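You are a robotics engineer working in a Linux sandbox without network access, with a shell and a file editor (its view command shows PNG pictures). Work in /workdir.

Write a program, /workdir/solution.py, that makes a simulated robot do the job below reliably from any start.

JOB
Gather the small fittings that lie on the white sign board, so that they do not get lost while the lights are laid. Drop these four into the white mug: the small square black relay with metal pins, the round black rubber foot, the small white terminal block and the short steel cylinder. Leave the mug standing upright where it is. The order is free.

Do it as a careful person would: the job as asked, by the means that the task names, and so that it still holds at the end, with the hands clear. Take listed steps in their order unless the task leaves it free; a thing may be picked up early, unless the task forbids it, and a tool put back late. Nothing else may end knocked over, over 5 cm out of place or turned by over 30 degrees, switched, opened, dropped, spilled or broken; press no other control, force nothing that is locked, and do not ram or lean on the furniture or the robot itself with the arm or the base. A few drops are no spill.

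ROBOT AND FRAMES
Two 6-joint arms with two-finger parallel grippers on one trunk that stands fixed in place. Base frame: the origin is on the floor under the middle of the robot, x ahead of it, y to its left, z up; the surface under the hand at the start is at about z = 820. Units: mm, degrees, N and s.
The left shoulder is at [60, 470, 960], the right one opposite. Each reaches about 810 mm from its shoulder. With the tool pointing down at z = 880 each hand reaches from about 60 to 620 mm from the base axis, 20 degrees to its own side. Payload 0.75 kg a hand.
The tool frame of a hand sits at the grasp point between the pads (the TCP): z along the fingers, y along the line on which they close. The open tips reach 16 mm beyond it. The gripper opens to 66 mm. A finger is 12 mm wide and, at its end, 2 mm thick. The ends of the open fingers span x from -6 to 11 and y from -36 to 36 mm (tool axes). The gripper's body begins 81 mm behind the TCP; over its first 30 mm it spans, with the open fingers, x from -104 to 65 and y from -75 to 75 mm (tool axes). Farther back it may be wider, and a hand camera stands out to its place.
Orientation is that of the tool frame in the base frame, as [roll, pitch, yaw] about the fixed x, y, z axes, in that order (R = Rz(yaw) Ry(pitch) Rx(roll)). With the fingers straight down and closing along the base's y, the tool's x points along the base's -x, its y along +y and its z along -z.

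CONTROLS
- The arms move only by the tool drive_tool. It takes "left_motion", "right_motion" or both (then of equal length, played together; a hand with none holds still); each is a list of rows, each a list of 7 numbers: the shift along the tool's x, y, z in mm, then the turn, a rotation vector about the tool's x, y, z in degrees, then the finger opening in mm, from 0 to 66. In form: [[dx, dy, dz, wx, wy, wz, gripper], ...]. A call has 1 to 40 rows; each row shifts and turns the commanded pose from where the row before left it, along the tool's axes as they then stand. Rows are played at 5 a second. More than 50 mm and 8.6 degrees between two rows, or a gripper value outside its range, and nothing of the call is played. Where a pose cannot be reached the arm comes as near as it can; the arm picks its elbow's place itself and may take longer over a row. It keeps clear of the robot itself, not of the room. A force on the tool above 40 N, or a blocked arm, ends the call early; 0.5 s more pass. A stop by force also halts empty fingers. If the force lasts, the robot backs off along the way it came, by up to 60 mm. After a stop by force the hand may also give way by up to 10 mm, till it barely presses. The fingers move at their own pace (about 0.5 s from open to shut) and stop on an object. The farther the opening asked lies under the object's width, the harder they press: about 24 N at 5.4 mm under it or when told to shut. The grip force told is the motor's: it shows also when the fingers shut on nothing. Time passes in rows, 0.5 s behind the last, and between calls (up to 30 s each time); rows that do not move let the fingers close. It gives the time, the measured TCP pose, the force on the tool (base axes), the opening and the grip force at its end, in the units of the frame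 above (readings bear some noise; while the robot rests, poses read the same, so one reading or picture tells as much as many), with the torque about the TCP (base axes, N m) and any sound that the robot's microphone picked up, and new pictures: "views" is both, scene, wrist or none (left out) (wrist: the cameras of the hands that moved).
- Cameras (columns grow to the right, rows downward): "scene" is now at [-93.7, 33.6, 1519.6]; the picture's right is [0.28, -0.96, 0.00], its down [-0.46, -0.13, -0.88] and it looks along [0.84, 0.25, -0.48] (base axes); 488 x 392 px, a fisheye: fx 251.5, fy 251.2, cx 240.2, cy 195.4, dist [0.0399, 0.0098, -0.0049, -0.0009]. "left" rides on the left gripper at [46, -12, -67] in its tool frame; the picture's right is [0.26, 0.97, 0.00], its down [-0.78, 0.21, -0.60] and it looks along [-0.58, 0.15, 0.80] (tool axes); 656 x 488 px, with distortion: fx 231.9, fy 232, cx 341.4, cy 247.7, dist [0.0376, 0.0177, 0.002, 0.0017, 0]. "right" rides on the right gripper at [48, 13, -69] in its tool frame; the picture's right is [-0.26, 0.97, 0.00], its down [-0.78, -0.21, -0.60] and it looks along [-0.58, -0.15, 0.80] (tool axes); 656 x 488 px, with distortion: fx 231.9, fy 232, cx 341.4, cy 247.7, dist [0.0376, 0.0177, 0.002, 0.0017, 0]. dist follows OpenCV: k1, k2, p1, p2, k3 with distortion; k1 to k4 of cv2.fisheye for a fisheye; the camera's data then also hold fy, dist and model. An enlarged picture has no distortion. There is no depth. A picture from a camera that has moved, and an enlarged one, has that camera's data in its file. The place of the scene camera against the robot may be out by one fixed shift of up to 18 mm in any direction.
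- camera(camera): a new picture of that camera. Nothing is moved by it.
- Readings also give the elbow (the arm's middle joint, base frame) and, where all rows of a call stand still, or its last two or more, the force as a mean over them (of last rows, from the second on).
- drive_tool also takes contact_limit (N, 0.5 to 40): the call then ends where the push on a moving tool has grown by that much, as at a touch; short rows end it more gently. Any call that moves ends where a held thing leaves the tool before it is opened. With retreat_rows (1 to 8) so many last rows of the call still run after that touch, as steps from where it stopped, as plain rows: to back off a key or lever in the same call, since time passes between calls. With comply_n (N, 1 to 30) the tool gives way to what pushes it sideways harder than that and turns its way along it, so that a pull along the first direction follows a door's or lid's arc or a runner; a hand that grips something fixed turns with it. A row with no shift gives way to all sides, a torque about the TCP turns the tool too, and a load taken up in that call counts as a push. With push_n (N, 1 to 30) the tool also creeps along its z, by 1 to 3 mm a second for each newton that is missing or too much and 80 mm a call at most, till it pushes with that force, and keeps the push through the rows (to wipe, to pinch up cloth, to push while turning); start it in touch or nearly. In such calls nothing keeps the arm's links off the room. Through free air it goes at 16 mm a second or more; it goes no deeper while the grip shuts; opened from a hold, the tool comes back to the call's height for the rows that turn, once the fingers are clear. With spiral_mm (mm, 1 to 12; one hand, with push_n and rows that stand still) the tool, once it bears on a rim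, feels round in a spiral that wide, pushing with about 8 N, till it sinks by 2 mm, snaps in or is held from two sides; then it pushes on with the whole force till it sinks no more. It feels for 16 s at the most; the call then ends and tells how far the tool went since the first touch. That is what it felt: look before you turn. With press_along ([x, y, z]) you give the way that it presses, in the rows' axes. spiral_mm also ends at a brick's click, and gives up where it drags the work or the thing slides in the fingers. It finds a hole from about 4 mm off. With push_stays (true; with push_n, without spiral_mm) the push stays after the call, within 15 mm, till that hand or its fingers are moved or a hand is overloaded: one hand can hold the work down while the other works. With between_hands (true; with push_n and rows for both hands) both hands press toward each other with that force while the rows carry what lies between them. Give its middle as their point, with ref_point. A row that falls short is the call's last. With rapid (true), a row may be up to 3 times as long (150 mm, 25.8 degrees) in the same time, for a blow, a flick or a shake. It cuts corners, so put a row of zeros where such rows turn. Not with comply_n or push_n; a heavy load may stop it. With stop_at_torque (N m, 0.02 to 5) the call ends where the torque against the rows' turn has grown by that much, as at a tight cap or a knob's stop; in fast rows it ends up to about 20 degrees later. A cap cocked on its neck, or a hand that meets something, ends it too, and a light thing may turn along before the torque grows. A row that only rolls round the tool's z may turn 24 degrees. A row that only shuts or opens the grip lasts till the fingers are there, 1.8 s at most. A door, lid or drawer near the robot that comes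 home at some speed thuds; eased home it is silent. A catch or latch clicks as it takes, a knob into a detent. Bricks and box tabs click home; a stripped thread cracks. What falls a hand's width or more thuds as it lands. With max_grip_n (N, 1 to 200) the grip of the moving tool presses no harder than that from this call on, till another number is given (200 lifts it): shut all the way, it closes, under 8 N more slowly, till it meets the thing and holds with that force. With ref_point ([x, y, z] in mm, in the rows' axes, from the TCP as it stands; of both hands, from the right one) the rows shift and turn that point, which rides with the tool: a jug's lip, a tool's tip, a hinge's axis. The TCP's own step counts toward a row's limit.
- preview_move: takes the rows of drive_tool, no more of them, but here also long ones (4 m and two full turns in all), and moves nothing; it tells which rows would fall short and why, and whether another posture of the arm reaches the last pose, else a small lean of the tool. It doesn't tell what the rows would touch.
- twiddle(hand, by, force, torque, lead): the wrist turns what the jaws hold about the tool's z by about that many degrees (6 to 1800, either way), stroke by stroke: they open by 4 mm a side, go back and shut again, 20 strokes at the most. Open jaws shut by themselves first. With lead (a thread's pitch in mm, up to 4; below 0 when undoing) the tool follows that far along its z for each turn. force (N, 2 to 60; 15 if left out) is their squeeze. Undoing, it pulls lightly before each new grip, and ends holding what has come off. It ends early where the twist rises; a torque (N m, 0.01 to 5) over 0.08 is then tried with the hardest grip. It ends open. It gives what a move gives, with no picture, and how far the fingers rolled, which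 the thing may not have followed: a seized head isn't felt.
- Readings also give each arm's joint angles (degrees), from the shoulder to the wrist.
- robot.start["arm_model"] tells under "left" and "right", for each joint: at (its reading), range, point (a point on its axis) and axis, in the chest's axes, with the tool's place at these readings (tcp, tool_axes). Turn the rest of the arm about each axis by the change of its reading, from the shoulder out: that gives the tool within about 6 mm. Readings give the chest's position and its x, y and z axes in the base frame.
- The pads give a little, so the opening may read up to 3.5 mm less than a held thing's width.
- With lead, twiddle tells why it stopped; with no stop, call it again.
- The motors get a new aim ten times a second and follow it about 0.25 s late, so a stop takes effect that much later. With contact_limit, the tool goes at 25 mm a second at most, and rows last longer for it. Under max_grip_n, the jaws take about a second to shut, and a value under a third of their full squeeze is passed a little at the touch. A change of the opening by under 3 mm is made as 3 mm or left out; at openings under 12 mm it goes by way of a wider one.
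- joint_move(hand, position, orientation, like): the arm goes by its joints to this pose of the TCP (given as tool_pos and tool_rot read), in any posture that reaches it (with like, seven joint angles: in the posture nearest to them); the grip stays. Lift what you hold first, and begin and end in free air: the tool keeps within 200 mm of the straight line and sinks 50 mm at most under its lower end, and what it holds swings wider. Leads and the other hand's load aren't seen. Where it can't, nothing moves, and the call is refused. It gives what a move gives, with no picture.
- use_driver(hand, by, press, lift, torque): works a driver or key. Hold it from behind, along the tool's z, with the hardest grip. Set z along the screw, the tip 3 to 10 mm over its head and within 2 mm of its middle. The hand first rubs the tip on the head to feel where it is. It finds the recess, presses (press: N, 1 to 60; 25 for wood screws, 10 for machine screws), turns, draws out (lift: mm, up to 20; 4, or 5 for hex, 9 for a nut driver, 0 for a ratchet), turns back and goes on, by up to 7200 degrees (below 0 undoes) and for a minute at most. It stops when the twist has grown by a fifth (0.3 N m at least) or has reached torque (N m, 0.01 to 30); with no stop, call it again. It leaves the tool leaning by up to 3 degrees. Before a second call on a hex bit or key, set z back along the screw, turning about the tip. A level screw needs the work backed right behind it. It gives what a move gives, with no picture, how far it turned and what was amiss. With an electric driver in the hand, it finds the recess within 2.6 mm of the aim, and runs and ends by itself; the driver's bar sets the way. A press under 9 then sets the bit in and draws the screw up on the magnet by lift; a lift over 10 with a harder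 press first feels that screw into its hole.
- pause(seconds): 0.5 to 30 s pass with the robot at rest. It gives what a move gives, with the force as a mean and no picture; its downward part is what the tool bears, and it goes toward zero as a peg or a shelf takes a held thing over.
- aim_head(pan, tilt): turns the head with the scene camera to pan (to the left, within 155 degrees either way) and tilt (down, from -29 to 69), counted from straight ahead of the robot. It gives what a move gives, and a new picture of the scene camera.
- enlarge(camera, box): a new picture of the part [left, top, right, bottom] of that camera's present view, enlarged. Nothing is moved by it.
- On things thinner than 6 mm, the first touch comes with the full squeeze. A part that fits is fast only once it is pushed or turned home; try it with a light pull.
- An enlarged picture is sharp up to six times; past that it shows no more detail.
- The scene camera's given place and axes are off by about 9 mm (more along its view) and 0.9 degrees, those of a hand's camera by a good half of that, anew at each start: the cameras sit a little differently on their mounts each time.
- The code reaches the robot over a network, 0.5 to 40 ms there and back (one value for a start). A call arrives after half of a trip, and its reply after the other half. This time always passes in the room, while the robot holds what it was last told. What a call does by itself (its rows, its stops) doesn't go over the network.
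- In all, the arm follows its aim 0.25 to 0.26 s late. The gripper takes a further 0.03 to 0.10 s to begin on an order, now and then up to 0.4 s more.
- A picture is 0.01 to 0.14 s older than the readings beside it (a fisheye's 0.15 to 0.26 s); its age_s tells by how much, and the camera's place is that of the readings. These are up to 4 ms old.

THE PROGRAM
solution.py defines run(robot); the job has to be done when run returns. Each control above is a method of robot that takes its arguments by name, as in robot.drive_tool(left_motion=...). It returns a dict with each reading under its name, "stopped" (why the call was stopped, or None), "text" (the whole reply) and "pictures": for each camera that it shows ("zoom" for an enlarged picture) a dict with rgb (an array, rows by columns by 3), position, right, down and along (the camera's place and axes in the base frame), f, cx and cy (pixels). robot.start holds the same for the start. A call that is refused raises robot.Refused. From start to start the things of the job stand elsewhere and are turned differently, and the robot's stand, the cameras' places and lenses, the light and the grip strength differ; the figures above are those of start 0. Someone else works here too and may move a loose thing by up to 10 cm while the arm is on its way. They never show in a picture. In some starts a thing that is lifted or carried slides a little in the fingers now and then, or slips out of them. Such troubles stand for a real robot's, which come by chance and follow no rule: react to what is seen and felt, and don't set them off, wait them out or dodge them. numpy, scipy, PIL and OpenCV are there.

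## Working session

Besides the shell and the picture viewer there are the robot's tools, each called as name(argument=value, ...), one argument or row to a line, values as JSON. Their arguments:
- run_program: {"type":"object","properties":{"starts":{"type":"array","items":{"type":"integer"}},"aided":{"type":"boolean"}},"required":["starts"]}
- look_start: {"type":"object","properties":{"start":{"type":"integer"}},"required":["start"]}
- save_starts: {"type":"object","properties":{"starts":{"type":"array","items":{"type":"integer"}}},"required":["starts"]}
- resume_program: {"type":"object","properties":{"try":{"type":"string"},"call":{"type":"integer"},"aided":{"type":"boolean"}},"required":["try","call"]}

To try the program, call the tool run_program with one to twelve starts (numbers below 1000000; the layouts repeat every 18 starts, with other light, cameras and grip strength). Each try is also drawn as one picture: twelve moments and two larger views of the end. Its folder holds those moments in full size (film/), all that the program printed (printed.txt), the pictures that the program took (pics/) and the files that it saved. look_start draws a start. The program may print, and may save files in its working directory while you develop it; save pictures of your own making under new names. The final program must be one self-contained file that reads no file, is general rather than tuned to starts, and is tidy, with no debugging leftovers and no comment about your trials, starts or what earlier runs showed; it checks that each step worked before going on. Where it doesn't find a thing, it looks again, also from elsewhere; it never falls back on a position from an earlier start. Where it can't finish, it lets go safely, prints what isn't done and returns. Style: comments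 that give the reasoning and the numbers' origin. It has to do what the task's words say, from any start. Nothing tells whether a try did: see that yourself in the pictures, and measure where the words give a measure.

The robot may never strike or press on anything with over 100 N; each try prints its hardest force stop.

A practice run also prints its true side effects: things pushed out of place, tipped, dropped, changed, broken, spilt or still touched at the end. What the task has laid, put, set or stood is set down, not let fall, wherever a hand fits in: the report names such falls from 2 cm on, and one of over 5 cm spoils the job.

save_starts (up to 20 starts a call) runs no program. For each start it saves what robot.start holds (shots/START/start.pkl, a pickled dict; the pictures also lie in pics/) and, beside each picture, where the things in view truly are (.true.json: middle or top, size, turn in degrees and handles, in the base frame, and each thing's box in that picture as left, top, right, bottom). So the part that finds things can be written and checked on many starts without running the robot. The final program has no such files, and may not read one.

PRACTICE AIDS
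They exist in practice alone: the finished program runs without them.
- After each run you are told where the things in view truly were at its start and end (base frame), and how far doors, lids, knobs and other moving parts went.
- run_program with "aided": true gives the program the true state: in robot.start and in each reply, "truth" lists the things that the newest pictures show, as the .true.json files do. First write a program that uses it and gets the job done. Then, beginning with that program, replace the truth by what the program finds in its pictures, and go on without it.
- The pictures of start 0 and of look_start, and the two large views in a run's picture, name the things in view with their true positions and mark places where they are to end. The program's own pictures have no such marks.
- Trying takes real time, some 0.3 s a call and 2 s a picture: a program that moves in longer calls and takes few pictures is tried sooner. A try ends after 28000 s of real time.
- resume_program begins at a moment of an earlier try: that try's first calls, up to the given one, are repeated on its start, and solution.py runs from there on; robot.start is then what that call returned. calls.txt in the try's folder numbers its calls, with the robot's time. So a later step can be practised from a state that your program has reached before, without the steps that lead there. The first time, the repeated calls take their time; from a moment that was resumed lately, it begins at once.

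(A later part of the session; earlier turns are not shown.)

```bash
cd /workdir; cat src/d_see.py
```

```text
# ------------------------------------------------------------------ shapes

class Solid:
    """A surface stretched over rings of corners, kept as 1 mm pieces of its edges."""

    def __init__(self, rings):
        onward = np.roll(rings, -1, 1)
        faces = np.cross(onward[1:] - rings[:-1], rings[1:] - onward[:-1])
        faces /= np.linalg.norm(faces, axis=-1, keepdims=True)

        def per_edge(*pairs):
            return np.concatenate([np.stack(pair, -2).reshape(-1, 2, 3) for pair in pairs])

        # Edges run round the rings and from ring to ring; each lies between two faces.
        ends = per_edge((rings[1:-1], onward[1:-1]), (rings[:-1], rings[1:]))
        normals = per_edge((faces[:-1], faces[1:]), (np.roll(faces, 1, 1), faces))
        flatness = np.sum(normals[:, 0] * normals[:, 1], -1)
        counts = np.ceil(np.linalg.norm(ends[:, 1] - ends[:, 0], axis=1)).astype(int)
        counts[flatness > 0.9999] = 0
        cuts = [np.linspace(*pair, count + 1) for pair, count in zip(ends, counts)]
        self.pieces = np.concatenate([np.stack([cut[:-1], cut[1:]], 1) for cut in cuts])
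        self.normals = np.repeat(normals, counts, 0)
        self.sharp = np.repeat(flatness < 0.5, counts)      # bent by over 60 degrees

    def seen_from(self, eye, xy, yaw, z):
        """The outline and the sharp edges in sight, cast from the eye onto the plane at z."""
        spin = turn(UP * yaw).T
        way = self.pieces @ spin + np.r_[xy, BOARD_Z] - eye
        facing = (np.sum((self.normals @ spin) * way, -1) < 0).sum(1)
        way = way[(facing == 1) | (facing == 2) & self.sharp]
        return eye[:2] + way[..., :2] * (z - eye[2]) / way[..., 2:]

    def distances(self, eye, xy, yaw, z, patch):
        """How far each cell of a patch at z lies outside the outline; negative within it."""
        cells = patch.cell(self.seen_from(eye, xy, yaw, z)).reshape(-1, 2)
        outline = cv2.convexHull(cells[:, ::-1].round().astype(np.int32))
        mask = cv2.fillConvexPoly(np.zeros(patch.shape, np.uint8), outline, 1)
        return signed_distance(mask) * patch.step


def lathe(profile, corners=24):
    """The rings of a round thing, from (radius, height) pairs."""
    circle = np.array([heading(angle) for angle in np.arange(corners) * 360 / corners])
    return np.array([circle * radius + UP * z for radius, z in profile])


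def cuboid(x, y, z):
    square = np.array([[1, 1, 0], [-1, 1, 0], [-1, -1, 0], [1, -1, 0]]) * [x / 2, y / 2, 0]
    return np.array([square * 0, square, square + UP * z, square * 0 + UP * z])


def bent_bar(path, half_width, half_thickness):
    """The rings of an oval bar along (x, height) pairs."""
    path = np.insert(np.array(path, float), 1, 0, axis=1)
    outward = np.cross(np.gradient(path, axis=0), [0, 1, 0])
    outward /= np.linalg.norm(outward, axis=1, keepdims=True)
    oval = lathe([(1, 0)], 12) * [half_thickness, half_width, 0]
    return path[:, None] + oval[..., :1] * outward[:, None] + oval * [0, 1, 0]


class Shape(Solid):
    """A fitting in one of the ways in which it can rest on the board."""

    def __init__(self, rings, tipped_by=(0, 0, 0)):
        rings = rings @ turn(tipped_by).T
        low, high = rings.min((0, 1)), rings.max((0, 1))
        super().__init__(rings - np.r_[(low + high)[:2] / 2, low[2]])
        self.size = high - low
        self.height = self.size[2]
        self.radius = np.linalg.norm(self.pieces[..., :2], axis=-1).max()
        self.is_round = self.radius < self.size[:2].max() / 2 + 0.5
        self.yaws = [0.0] if self.is_round else np.arange(0, 180, 7.5)


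@dataclass
class Kind:
    """What one of the four fittings looks like."""
    shapes: list        # the usual way of resting first, then those after a fall
    shade: tuple        # least and most, against the board round it (see `tones`)
    warmth: tuple
    least_score: float  # between what the fitting's edges reach and what clutter does
    frail: float = 0.0  # a size across which it is better not gripped

    def has_colour(self, contrast):
        low, high = np.transpose([self.shade, self.warmth])
        return ((contrast > low) & (contrast < high)).all(-1)


def box_shapes(x, y, z):
    return [Shape(cuboid(x, y, z)), Shape(cuboid(x, z, y)), Shape(cuboid(z, y, x))]


# Sizes and colours as the cameras measure them.  The black parts send back a
# quarter of the board's light or less, the block is cream beside the bluish
# board, and the steel mirrors the board and the room.
FOOT = lathe([(0, 0), (9.7, 0), (9.5, 4), (7.5, 9), (0, 9)])
CYLINDER = lathe([(0, 0), (9.3, 0), (9.3, 18.5), (0, 18.5)])
KINDS = {
    "relay": Kind(box_shapes(18.5, 23.5, 9), (-2.6, -0.9), (-0.2, 0.15), 0.55,
                  frail=18.5),  # its pins stick out that way
    "rubber foot": Kind([Shape(FOOT), Shape(FOOT, (180, 0, 0)), Shape(FOOT, (0, 90, 0))],
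                        (-3.0, -1.2), (-0.2, 0.2), 0.66),
    "terminal block": Kind(box_shapes(19.5, 16.5, 12), (-0.8, 0.3), (0.065, 0.2), 0.5),
    "steel cylinder": Kind([Shape(CYLINDER), Shape(CYLINDER, (0, 90, 0))],
                           (-1.2, 0.45), (-0.06, 0.065), 0.46),
}
MID_Z = BOARD_Z + 8.0   # about half a fitting's height: here it shows at its own place

# The lip is rounded, so its edges show 1.5 below the top.
MUG_LIP = Solid(lathe([(MUG_RADIUS - inward, RIM_Z - BOARD_Z - down) for inward, down in
                       ((0, 2.5), (0, 1.5), (MUG_WALL, 1.5), (MUG_WALL, 2.5))], 48))
MUG_BODY = Solid(lathe([(0, 0), (MUG_RADIUS, 0), (MUG_RADIUS, RIM_Z - BOARD_Z), (0, RIM_Z - BOARD_Z)]))
MUG_HANDLE = Solid(bent_bar([(39, 12), (51, 18), (62, 28), (70, 42), (72, 58), (67, 72), (58, 80),
                             (48, 81), (39, 76)], HANDLE_HALF_WIDTH, 4))


# -------------------------------------------------------------- perception

def tones(rgb):
    """Shade and warmth: the logarithms of brightness and of red over blue.

    Their differences within a picture depend on neither exposure nor colour cast.
    """
    level = np.log(rgb.astype(np.float32) + 8)
    return np.dstack([level.mean(-1), level[..., 0] - level[..., 2]])


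def without_lettering(rgb, step):
    """The pen's strokes are dark and under 4 mm wide."""
    return cv2.morphologyEx(rgb, cv2.MORPH_CLOSE, disc(4.5 / step))


class EdgeMap:
    """The edges that the views of one camera show on a patch of a level plane.

    An edge's direction is kept as a unit vector at twice its angle, so that it
    doesn't matter which side is the darker, and random texture sums to nothing.
    """

    def __init__(self, views, patch, z):
        self.eye, self.patch, self.z = views[0].position, patch, z
        self.rgb, self.inside = top_view(views, patch, z)
        sigma = max(1.0, 0.7 / patch.step)
        down, across = np.gradient(blur(tones(self.rgb) * np.float32([1, 2]), sigma), patch.step, axis=(0, 1))
        # A slope of 3 % a millimetre counts half; soft shadows and grain stay under it.
        slope = ((down + 1j * across) ** 2).sum(-1) / ((down ** 2 + across ** 2).sum(-1) + 0.03 ** 2)
        slope *= -1.0 * cv2.erode(self.inside.astype(np.uint8), disc(4 * sigma + 2))
        self.field = np.dstack([slope.real, slope.imag]).astype(np.float32)

    def fit(self, solid, xy, yaw, search):
        """The share of a solid's edges that show at its best place within `search` of xy, and that place."""
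        cells = self.patch.cell(solid.seen_from(self.eye, xy, yaw, self.z))
        run = (cells[:, 1] - cells[:, 0]) @ [1, 1j]
        weight = run ** 2 / (np.abs(run) + 1e-9) / np.abs(run).sum()
        at = cells.mean(1).round().astype(int)
        low, high, reach = at.min(0), at.max(0) + 1, int(search / self.patch.step)
        stencil = np.zeros((*(high - low), 2), np.float32)
        np.add.at(stencil, tuple((at - low).T), np.c_[weight.real, weight.imag])
        rows, cols = (np.clip(np.arange(a - reach, b + reach), 0, n - 1)
                      for a, b, n in zip(low, high, self.patch.shape))
        scores = cv2.matchTemplate(self.field[rows[:, None], cols], stencil, cv2.TM_CCORR)
        best = np.array(np.unravel_index(scores.argmax(), scores.shape))
        return float(scores.max()), xy + (best - reach) * self.patch.step


@dataclass
class Part:
    """A fitting as it was seen on the board."""
    name: str
    shape: Shape
    xy: np.ndarray
    yaw: float
    margin: float       # of its score over the least for its kind


def fit_part(edges, name, xy, search):
    """The way of resting, place and yaw that explain the edges near xy best, or None."""
    kind, parts = KINDS[name], []
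    plain = tones(without_lettering(edges.rgb, edges.patch.step))
    for shape in kind.shapes:
        (score, place), yaw = max(((edges.fit(shape, xy, yaw, search), yaw) for yaw in shape.yaws),
                                  key=lambda result: result[0][0])
        outside = shape.distances(edges.eye, place, yaw, edges.z, edges.patch)
        inner, ring = outside < -1.5, (outside > 2) & (outside < 7) & edges.inside
        if not (inner.any() and ring.any()):
            continue
        board = np.median(plain[ring], 0)
        if kind.has_colour(np.median(tones(edges.rgb)[inner], 0) - board):
            # A corner of something larger, or a gap in a tangle, has no plain board round it.
            foreign = (np.abs(plain[ring] - board) > [0.8, 0.08]).any(1).mean()
            unusual = 0.06 * (shape is not kind.shapes[0])
            parts.append(Part(name, shape, place, yaw, score - 0.6 * foreign - unusual - kind.least_score))
    return max(parts, key=lambda part: part.margin, default=None)


def find_parts(views, patch, mug):
    """Everything on a patch, in the views of one camera, that passes for a fitting."""
    rgb, inside = top_view(views, patch, MID_Z)
    # A 7 mm median drops the lettering, a 51 mm median the fittings as well.
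    contrast = tones(cv2.medianBlur(rgb, 7)) - tones(cv2.medianBlur(rgb, 51))
    strength = np.minimum(np.hypot(contrast[..., 0], 3 * contrast[..., 1]), 0.4) * inside
    blob = blur(strength, 5) - blur(strength, 16)       # a fitting gives 0.13 to 0.25
    peaks = (blob == cv2.dilate(blob, disc(19))) & (blob > 0.07)
    peaks &= ~mug.hides(views[0].position, MID_Z, patch)
    parts = []
    for row, col in np.argwhere(peaks):
        xy = patch.place([row, col])
        near = contrast[max(0, row - 8):row + 9, max(0, col - 8):col + 9]
        edges = EdgeMap(views, Patch.around(xy, 45, 0.5), MID_Z)
        fits = [fit_part(edges, name, xy, 15) for name, kind in KINDS.items() if kind.has_colour(near).any()]
        parts += sorted((fit for fit in fits if fit and fit.margin > 0), key=lambda fit: fit.margin)[-1:]
    return parts


def find_lip(views, xy, search):
    """Where the mug's axis is, if its lip shows within `search` of xy."""
    edges = EdgeMap(views, Patch.around(xy, search + MUG_RADIUS + 10, 1.0), RIM_Z)
    score, place = edges.fit(MUG_LIP, xy, 0, search)
    return place if score > 0.4 else None       # a lip in full sight gives 0.8


class Mug:
    """Where the mug stands, and which ways its handle may point."""

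    YAWS = np.arange(0, 360, 5.0)

    def __init__(self, xy):
        self.xy = xy
        self.votes = np.zeros(len(self.YAWS))

    def study_handle(self, views):
        edges = EdgeMap(views, Patch.around(self.xy, 150, 1.0), BOARD_Z + 60)
        # Up to 0.3 of the handle's edges are matched by chance; a clear view gives 0.65.
        self.votes += [max(0.0, edges.fit(MUG_HANDLE, self.xy, yaw, 3)[0] - 0.3) for yaw in self.YAWS]

    @property
    def handle_yaws(self):
        """It takes more than one view to rule a yaw out."""
        return self.YAWS[self.votes > self.votes.max() - 0.45]

    def hides(self, eye, z, patch):
        """The cells of a patch at z that the mug covers, as seen from the eye."""
        yaw = self.YAWS[self.votes.argmax()]
        return np.minimum(*(solid.distances(eye, self.xy, yaw, z, patch)
                            for solid in (MUG_BODY, MUG_HANDLE))) < 3


def map_clearance(views, mug, parts):
    """How far each cell of the work area is from the light strip, the phone and other clutter."""
    rgb, inside = top_view(views, WORK_AREA)
    plain = tones(without_lettering(rgb, WORK_AREA.step))
    shade, warmth = cv2.split(blur(plain - np.median(plain[inside], 0), 1))
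    # The white strip, 5 mm wide, is only about 0.04 warmer than the board beside it.
    strip = cv2.morphologyEx(warmth, cv2.MORPH_TOPHAT, disc(13)) > 0.026
    clutter = strip | (np.abs(warmth) > 0.07) | (shade < -0.8) | ~inside
    eye = views[0].position
    clutter &= ~mug.hides(eye, BOARD_Z, WORK_AREA)
    for part in parts:
        clutter &= part.shape.distances(eye, part.xy, part.yaw, BOARD_Z, WORK_AREA) > 3
    return signed_distance(cv2.morphologyEx(clutter.astype(np.uint8), cv2.MORPH_OPEN, disc(3))) * WORK_AREA.step
```

```bash
cd /workdir; cat src/e_plan.py; sed -n 1,154p src/c_cal.py
```

```text
# ---------------------------------------------------------------- planning

def grid_in(low, high, pitch=12.0):
    spans = [np.linspace(a, b, int((b - a) / pitch) + 2) for a, b in zip(low, high)]
    return np.stack(np.meshgrid(*spans), -1).reshape(-1, len(spans))


@cache
def finger_points(opening):
    """Points on both fingers, in the tool frame; they widen over their last 66 mm."""
    points = []
    for back in np.arange(0, 97, 4.0):
        run = min(back, 66)
        for x in np.linspace(*np.add(TIP_X, np.multiply(PAD_SPREAD, run)), 3):
            for y in (opening / 2, opening / 2 + 2 + FINGER_TAPER * run):
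                points += [(x, y, TIP_Z - back), (x, -y, TIP_Z - back)]
    return np.array(points)


PAD_POINTS = np.array([(x, 0, TIP_Z - back) for back in np.arange(0, 24.0)
                       for x in np.linspace(*np.add(TIP_X, np.multiply(PAD_SPREAD, back)), 7)])
# The rest of the hand in the tool frame: the fingers' rail, the housing on one
# side of it, and on the other side the camera, wide enough for either hand's.
BODY_POINTS = np.vstack([grid_in((-35, -75, -111), (40, 75, -81)),
                         grid_in((-104, -28, -135), (-35, 28, -81)),
                         grid_in((36, -26, -90), (66, 26, -56))])


def gap(sideways, above):
    """The distance from an upright thing, given that from its side and that above its top."""
    return np.hypot(np.maximum(sideways, 0), np.maximum(above, 0)).min(initial=np.inf)


def gap_to_mug(points, mug):
    points = points[points[:, 2] < RIM_Z + 40]      # higher ones are far enough
    offset, above = points[:, :2] - mug.xy, points[:, 2] - RIM_Z
    to_wall = np.abs(np.linalg.norm(offset, axis=1) - MUG_RADIUS + MUG_WALL / 2) - MUG_WALL / 2
    # The handle counts as a solid slab, whose top is 8 under the rim.
    ways = np.array([heading(yaw)[:2] for yaw in mug.handle_yaws])
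    along = np.clip(offset @ ways.T, MUG_RADIUS + HANDLE_HALF_WIDTH, HANDLE_REACH - HANDLE_HALF_WIDTH)
    to_handle = np.linalg.norm(offset[:, None] - along[..., None] * ways, axis=-1).min(1)
    return min(gap(to_wall, above), gap(to_handle - HANDLE_HALF_WIDTH, above + 8))


def shortfall(value, enough, unit):
    """A cost that is zero from `enough` on and one at a `unit` less."""
    return (max(0.0, enough - value) / unit) ** 2


def strain(arm, pose):
    """The cost of a nearly straight elbow, which follows its commands badly."""
    spare = arm.MAX_STRETCH - arm.stretch(pose)
    return shortfall(spare, 35, 15) if spare >= 0 and arm.is_comfortable(pose) else np.inf


def way_down(arm, pose, points, heights=(0, 25, 50, 80)):
    """Points of the hand at a pose and on the way down to it."""
    turned = points @ tool_axes(pose).T
    return np.vstack([turned + arm.within_reach(raised(pose, pose[2] + up))[:3] for up in heights])


def grasp_pose(part, yaw, lean, tip_height):
    """The pose that centres the pads on a part, their lowest corner this high over the board."""
    pad = PAD_POINTS @ tool_axes([0, 0, 0, yaw, lean]).T
    z = BOARD_Z + tip_height - pad[:, 2].min()
    touching = pad[pad[:, 2] + z < BOARD_Z + part.shape.height]
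    return np.r_[part.xy - touching[:, :2].mean(0), z, yaw, lean]


def closings(part, outward):
    """The ways to close on a part, as (the hand's yaw, the width, a cost)."""
    size = part.shape.size
    if part.shape.is_round:
        return [(outward + off, size[0], 0.0) for off in range(-105, 106, 15)]
    # Closing fingers turn a light part square to them from 20 degrees off.
    return [(outward + wrap(part.yaw + 90 * face + off - outward), size[1 - face % 2],
             (off / 9) ** 2 + 2 * np.isclose(size[1 - face % 2], KINDS[part.name].frail))
            for off in (0, -10, 10, -20, 20) for face in range(4)]


@dataclass
class Plan:
    arm: Arm
    pose: np.ndarray
    opening: float
    cost: float


class Scene:
    """What is known of the board, and the poses that suit it."""

    def __init__(self):
        self.mug = None
        self.parts = {}         # by name, the fittings seen lying on the board
        self.clearance = None   # see map_clearance
        self.failed = []        # grasps that were tried in vain

    def clearance_at(self, points):
        return map_coordinates(self.clearance, WORK_AREA.cell(points).T, order=1, mode="nearest")

    def pose_cost(self, arm, pose, opening, part):
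        """How unwelcome it is to have the hand at a part; infinite where it could touch something."""
        cost = strain(arm, pose)
        if np.isinf(cost):
            return cost
        body = way_down(arm, pose, BODY_POINTS)
        hand = np.vstack([way_down(arm, pose, finger_points(opening)), body])
        to_mug, to_board = gap_to_mug(hand, self.mug), body[:, 2].min() - BOARD_Z
        to_parts = min((gap(np.linalg.norm(hand[:, :2] - other.xy, axis=1) - other.shape.radius,
                            hand[:, 2] - BOARD_Z - other.shape.height)
                        for other in self.parts.values() if other.name != part.name), default=np.inf)
        # The calibrated hand is within 3 or 4 mm of where it is thought to be.  To
        # nudge another fitting is only a nuisance, so that is not ruled out.
        if to_mug < 6 or to_board < 15:
            return np.inf
        return (cost + shortfall(to_mug, 30, 8) + shortfall(to_parts, 12, 3) + shortfall(to_board, 35, 12)
                + (wrap(pose[3] - arm.outward(pose)) / 110) ** 2)

    def grasp(self, arm, part, yaw, lean, width, opening):
        """The plan for one way of gripping a part."""
        # The tips sweep the board on both sides of the part, and must not catch the light strip.
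        sweep = grid_in((-6, width / 2), (6, opening / 2 + 2), 2.0)
        sweep = np.vstack([sweep, -sweep]) @ [heading(yaw)[:2], heading(yaw + 90)[:2]]
        free = self.clearance_at(part.xy + sweep).min()
        # Low parts are taken with the tips on the board, or over the strip where it is in the way.
        tip_height = np.clip(part.shape.height - 12.5, -1.0 if free > 1.5 else 2.5, 4.0)
        pose = grasp_pose(part, yaw, lean, tip_height)
        repeats = sum(plan.arm is arm and (np.abs(plan.pose - pose) < [15, 15, 15, 25, 12]).all()
                      for plan in self.failed)
        return Plan(arm, pose, opening, self.pose_cost(arm, pose, opening, part)
                    + 1.2 * max(0.0, 5 - free) + 5 * repeats)

    def plan_grasp(self, arm, part, near=None):
        """The best grasp of a part by this arm, or None; with `near`, one much like that pose."""
        outward = arm.outward(part.xy)
        # Fingers that open 30 wider than the part forgive more; 16 wider, they fit in more places.
        options = [(askew + narrow + (lean / 22) ** 2, yaw, lean, width, round(width + play))
                   for yaw, width, askew in closings(part, outward) if abs(yaw - outward) <= 115
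                   for lean in range(-30, 46, 5) for play, narrow in ((30, 0.0), (16, 1.5))
                   if near is None or abs(yaw - near[3]) < 22 and abs(lean - near[4]) < 6]
        best = Plan(arm, None, 0, np.inf)
        for base_cost, *option in sorted(options):
            if base_cost < best.cost:
                plan = self.grasp(arm, part, *option)
                plan.cost += base_cost
                best = min(best, plan, key=lambda plan: plan.cost)
        return best if np.isfinite(best.cost) else None

    def plan_drop(self, arm, width, held_lean):
        """The best pose in which this arm can let a part go inside the mug's mouth, or None."""
        opening, yaw = round(width + 9), arm.outward(self.mug.xy)
        hand = np.vstack([finger_points(opening), BODY_POINTS])
        # The deeper the tips, the shorter the fall.  Leaning fingers fit best with their
        # tips ahead of the mug's axis.  A part kept level on the way lands flat if it slips.
        options = [((20 - depth) / 8 + ahead / 10 + (lean / 40) ** 2 + ((lean - held_lean) / 25) ** 2,
                    lean, depth, ahead)
                   for lean in range(0, 41, 4) for depth in range(20, 0, -4) for ahead in (0, 4, 8)]
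        best = Plan(arm, None, opening, np.inf)
        for cost, lean, depth, ahead in sorted(options):
            if cost < best.cost:
                tips = tool_axes([0, 0, 0, yaw, lean]) @ [np.mean(TIP_X), 0, TIP_Z]
                pose = np.r_[np.r_[self.mug.xy, RIM_Z - depth] + ahead * heading(yaw) - tips, yaw, lean]
                cost += strain(arm, pose)
                # Far out, the arm may come to rest some 6 mm too low.
                if cost < best.cost and gap_to_mug(way_down(arm, pose, hand, (-6, 0, 15, 30)), self.mug) >= 7:
                    best = Plan(arm, pose, opening, cost)
        return best if np.isfinite(best.cost) else None

    def plan_hand_over(self, grasp, part, taker):
        """Where to set a held part down so that the other arm can take it easily, or None."""
        giver, plans = grasp.arm, []
        for xy in grid_in((280, -180), (520, 180), 25.0):
            room = self.clearance_at(xy[None])[0]
            if room > 25:
                # The lean and the height of the grasp set the part down as flat as it lay.
                pose = np.r_[xy, grasp.pose[2], giver.outward(xy), grasp.pose[4]]
                taking = grasp_pose(replace(part, xy=xy), taker.outward(xy), 10, 0)
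                plans.append(Plan(giver, pose, grasp.opening, self.pose_cost(giver, pose, grasp.opening, part)
                                  + self.pose_cost(taker, taking, WIDE_OPEN, part) + shortfall(room, 50, 12)
                                  + np.linalg.norm(xy - part.xy) / 200))
        return min((plan for plan in plans if np.isfinite(plan.cost)), key=lambda plan: plan.cost, default=None)


# ------------------------------------------------------------- calibration

def find_camera_mount(arm):
    """Place the hand camera by the dark, open fingertips that it sees against the board.

    The camera may sit 15 mm from where it is said to.  The ends and the far
    edges of the two pads are true outlines from any such place, so the shift
    that lays them on the outline in the picture is the mount's error.
    """
    back = np.linspace(1, 16, 8)
    edge = np.r_[[(x, TIP_Z) for x in np.linspace(TIP_X[0] + 1, TIP_X[1] - 1, 8)],
                 np.c_[TIP_X[0] + PAD_SPREAD[0] * back, TIP_Z - back]]
    outline = np.array([(x, side * arm.width / 2, z) for side in (-1, 1) for x, z in edge])
    position, axes = arm.true_pose()
    view = arm.look_at(position + np.r_[outline * [1, 1.4, 1], outline + [22, 0, 0]] @ axes.T)
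    shade = cv2.medianBlur(grey(view.picture["rgb"]), 5)
    dark = cv2.threshold(shade, 0, 1, cv2.THRESH_BINARY_INV + cv2.THRESH_OTSU)[1]
    outside = signed_distance(cv2.morphologyEx(dark, cv2.MORPH_OPEN, disc(7)))  # lettering is thinner
    in_tool = View(view.picture, *arm.told_mount)

    def gaps(shift):
        at = in_tool.pixels(outline - shift[..., None, :])
        return map_coordinates(outside, [at[..., 1], at[..., 0]], order=1, cval=50)

    grid = np.stack(np.meshgrid(*[np.arange(-18, 18.1, 1.5)] * 3), -1).reshape(-1, 3)
    first = grid[np.minimum(np.abs(gaps(grid)), 15).mean(-1).argmin()]
    fit = least_squares(gaps, first, loss="soft_l1", f_scale=2)
    if np.abs(fit.fun).mean() > 4:      # px; about 0.7 mm at the tips
        return None
    return arm.told_mount[0] + fit.x, arm.told_mount[1]


def markings(rgb):
    """Fine detail of a top view, free of exposure and of soft shadows."""
    level = np.log(grey(rgb).astype(np.float32) + 8)
    return blur(level, 1) - blur(level, 5)


def match_markings(board_map, rgb, usable, search):
    """Pair lettering in a hand's top view with the same in the head's map, within `search` mm.

    Returns board points: where the map has each mark, and where the top view has it.
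    """
    # Fingers and other dark things are not part of the flat board.
    usable &= cv2.medianBlur(grey(rgb), 11) > 0.6 * np.percentile(grey(rgb)[usable], 75)
    half, pairs, detail = 20, [], markings(rgb)
    usable = cv2.erode(usable.astype(np.uint8), np.ones((2 * half + 1,) * 2), borderValue=0)
    for row, col in np.argwhere(usable[::half, ::half]) * half:
        mark = detail[row - half:row + half + 1, col - half:col + half + 1]
        if mark.std() < 0.02:           # plain board
            continue
        top, left = max(0, row - half - search), max(0, col - half - search)
        fit = cv2.matchTemplate(board_map[top:row + half + search + 1, left:col + half + search + 1],
                                mark, cv2.TM_CCOEFF_NORMED)
        i, j = np.unravel_index(fit.argmax(), fit.shape)
        if fit[i, j] > 0.6 and 0 < i < fit.shape[0] - 1 and 0 < j < fit.shape[1] - 1:
            # The top of a parabola through three values is finer than a pixel.
            fine = [(a - c) / (2 * (a - 2 * b + c) - 1e-9)
                    for a, b, c in (fit[i - 1:i + 2, j], fit[i, j - 1:j + 2])]
            pairs.append([np.add(fine, [top + i + half, left + j + half]), [row, col]])
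    places = WORK_AREA.place(np.reshape(pairs, (-1, 2, 2)))
    return np.insert(places, 2, BOARD_Z, axis=2).transpose(1, 0, 2)


class Calibration:
    """Finds the arms' joint offsets and the cameras' errors from the board's lettering.

    The board is flat at a known height, so a mark that the head and a hand both
    see ties their lines of sight together.  The unknowns are held near zero by
    their usual sizes: about a degree and 12 mm for the head, under a degree
    for the arm's first joints, three for its wrist, half a degree for a mount.
    """

    USUAL = np.r_[[0.9] * 3, [12] * 3, ([1, 0.6, 0.6, 3, 3, 3] + [0.5] * 3) * 2]

    def __init__(self, head, arms, survey):
        self.head, self.arms = head, arms
        self.map_view = survey[0]
        self.board_map = markings(top_view(survey, WORK_AREA)[0])
        self.mounts = {arm: arm.told_mount for arm in arms}
        self.values = np.zeros(len(self.USUAL))
        self.pairs = []

    def _apply(self, values):
        self.head.error = values[:6]
        tips = np.array([0, 0, TIP_Z])
        for arm, own in zip(self.arms, values[6:].reshape(2, 9)):
            # The mount turns about the fingertips, which stay where the camera saw them.
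            place, axes = self.mounts[arm]
            arm.offsets = own[:6]
            arm.mount = (tips + turn(own[6:]) @ (place - tips), turn(own[6:]) @ axes)

    def _on_board(self, points):
        """Where points of the map, which was drawn with the head as read, truly lie."""
        return self.head.view(self.map_view.picture).meet(self.map_view.rays(points))

    def _misfits(self, values):
        """In pixels of the hand cameras."""
        self._apply(values)
        head = self.head.view(self.map_view.picture)
        return [(arm.view(picture, angles).rays(head.meet(head_rays)) - hand_rays) * picture["f"]
                for arm, picture, angles, head_rays, hand_rays in self.pairs]

    def _solve(self, scales):
        for scale in scales:
            def weighed(values):
                misfit = np.concatenate(self._misfits(values)).ravel()
                # Cauchy's loss: marks on raised things and wrong pairs count for little.
                return np.r_[np.sign(misfit) * np.sqrt(np.log1p((misfit / scale) ** 2)),
                             values / self.USUAL]
            self.values = least_squares(weighed, self.values, x_scale=self.USUAL, max_nfev=12).x

    def add(self, arm, picture):
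        """Take a picture of a hand camera into the fit; tells whether it was of use."""
        before, known, angles = self.values, self.pairs, arm.angles_of(picture)
        # A first picture may be 70 mm off: 6 degrees over 400 mm, and the head's error.
        first = all(pair[0] is not arm for pair in known)
        for search, scales in ((70, (20, 6)), (20, (3,)), (5, (1,)))[0 if first else 1:]:
            self._apply(self.values)
            view = arm.view(picture, angles)
            rgb, usable = view.sample(self._on_board(WORK_AREA.points()))
            in_map, in_view = match_markings(self.board_map, rgb, usable, search)
            self.pairs = known + [(arm, picture, angles, self.map_view.rays(in_map),
                                   view.rays(self._on_board(in_view)))]
            self._solve(scales)
        agreeing = np.linalg.norm(self._misfits(self.values)[-1], axis=1) < 1.5
        if agreeing.sum() < max(12, len(agreeing) / 2):
            self.values, self.pairs = before, known
            self._apply(before)
            return False
        return True

    def run(self, arm):
        """Look at the board from poses that turn every joint.  Returns the pictures."""
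        mount, pictures, used = None, [], 0
        side = np.sign(arm.shoulder[1])
        arm.opening = WIDE_OPEN
        # x, y toward the arm's own side, z, yaw from outward, lean; the last two are spares.
        for x, y, z, yaw, lean in ((300, 260, 1050, 0, 0), (330, 60, 990, 35, 8), (430, 60, 990, 0, 28),
                                   (450, 220, 985, -55, 5), (330, 150, 985, -10, -8),
                                   (350, 330, 1020, -40, 0), (280, 100, 1020, 20, 0)):
            if used >= 5 and mount:
                break
            with suppress(Setback):     # a pose short of the one meant serves as well
                arm.move(np.array([x, y * side, z, arm.outward((x, y * side)) + yaw * side, lean]))
            mount = mount or find_camera_mount(arm)
            self.mounts[arm] = mount or arm.told_mount
            pictures.append(arm.look().picture)
            used += self.add(arm, pictures[-1])
        if used < 2 or not mount:
            raise Setback(f"the {arm.side} arm could not be calibrated against the board")
        return pictures
```

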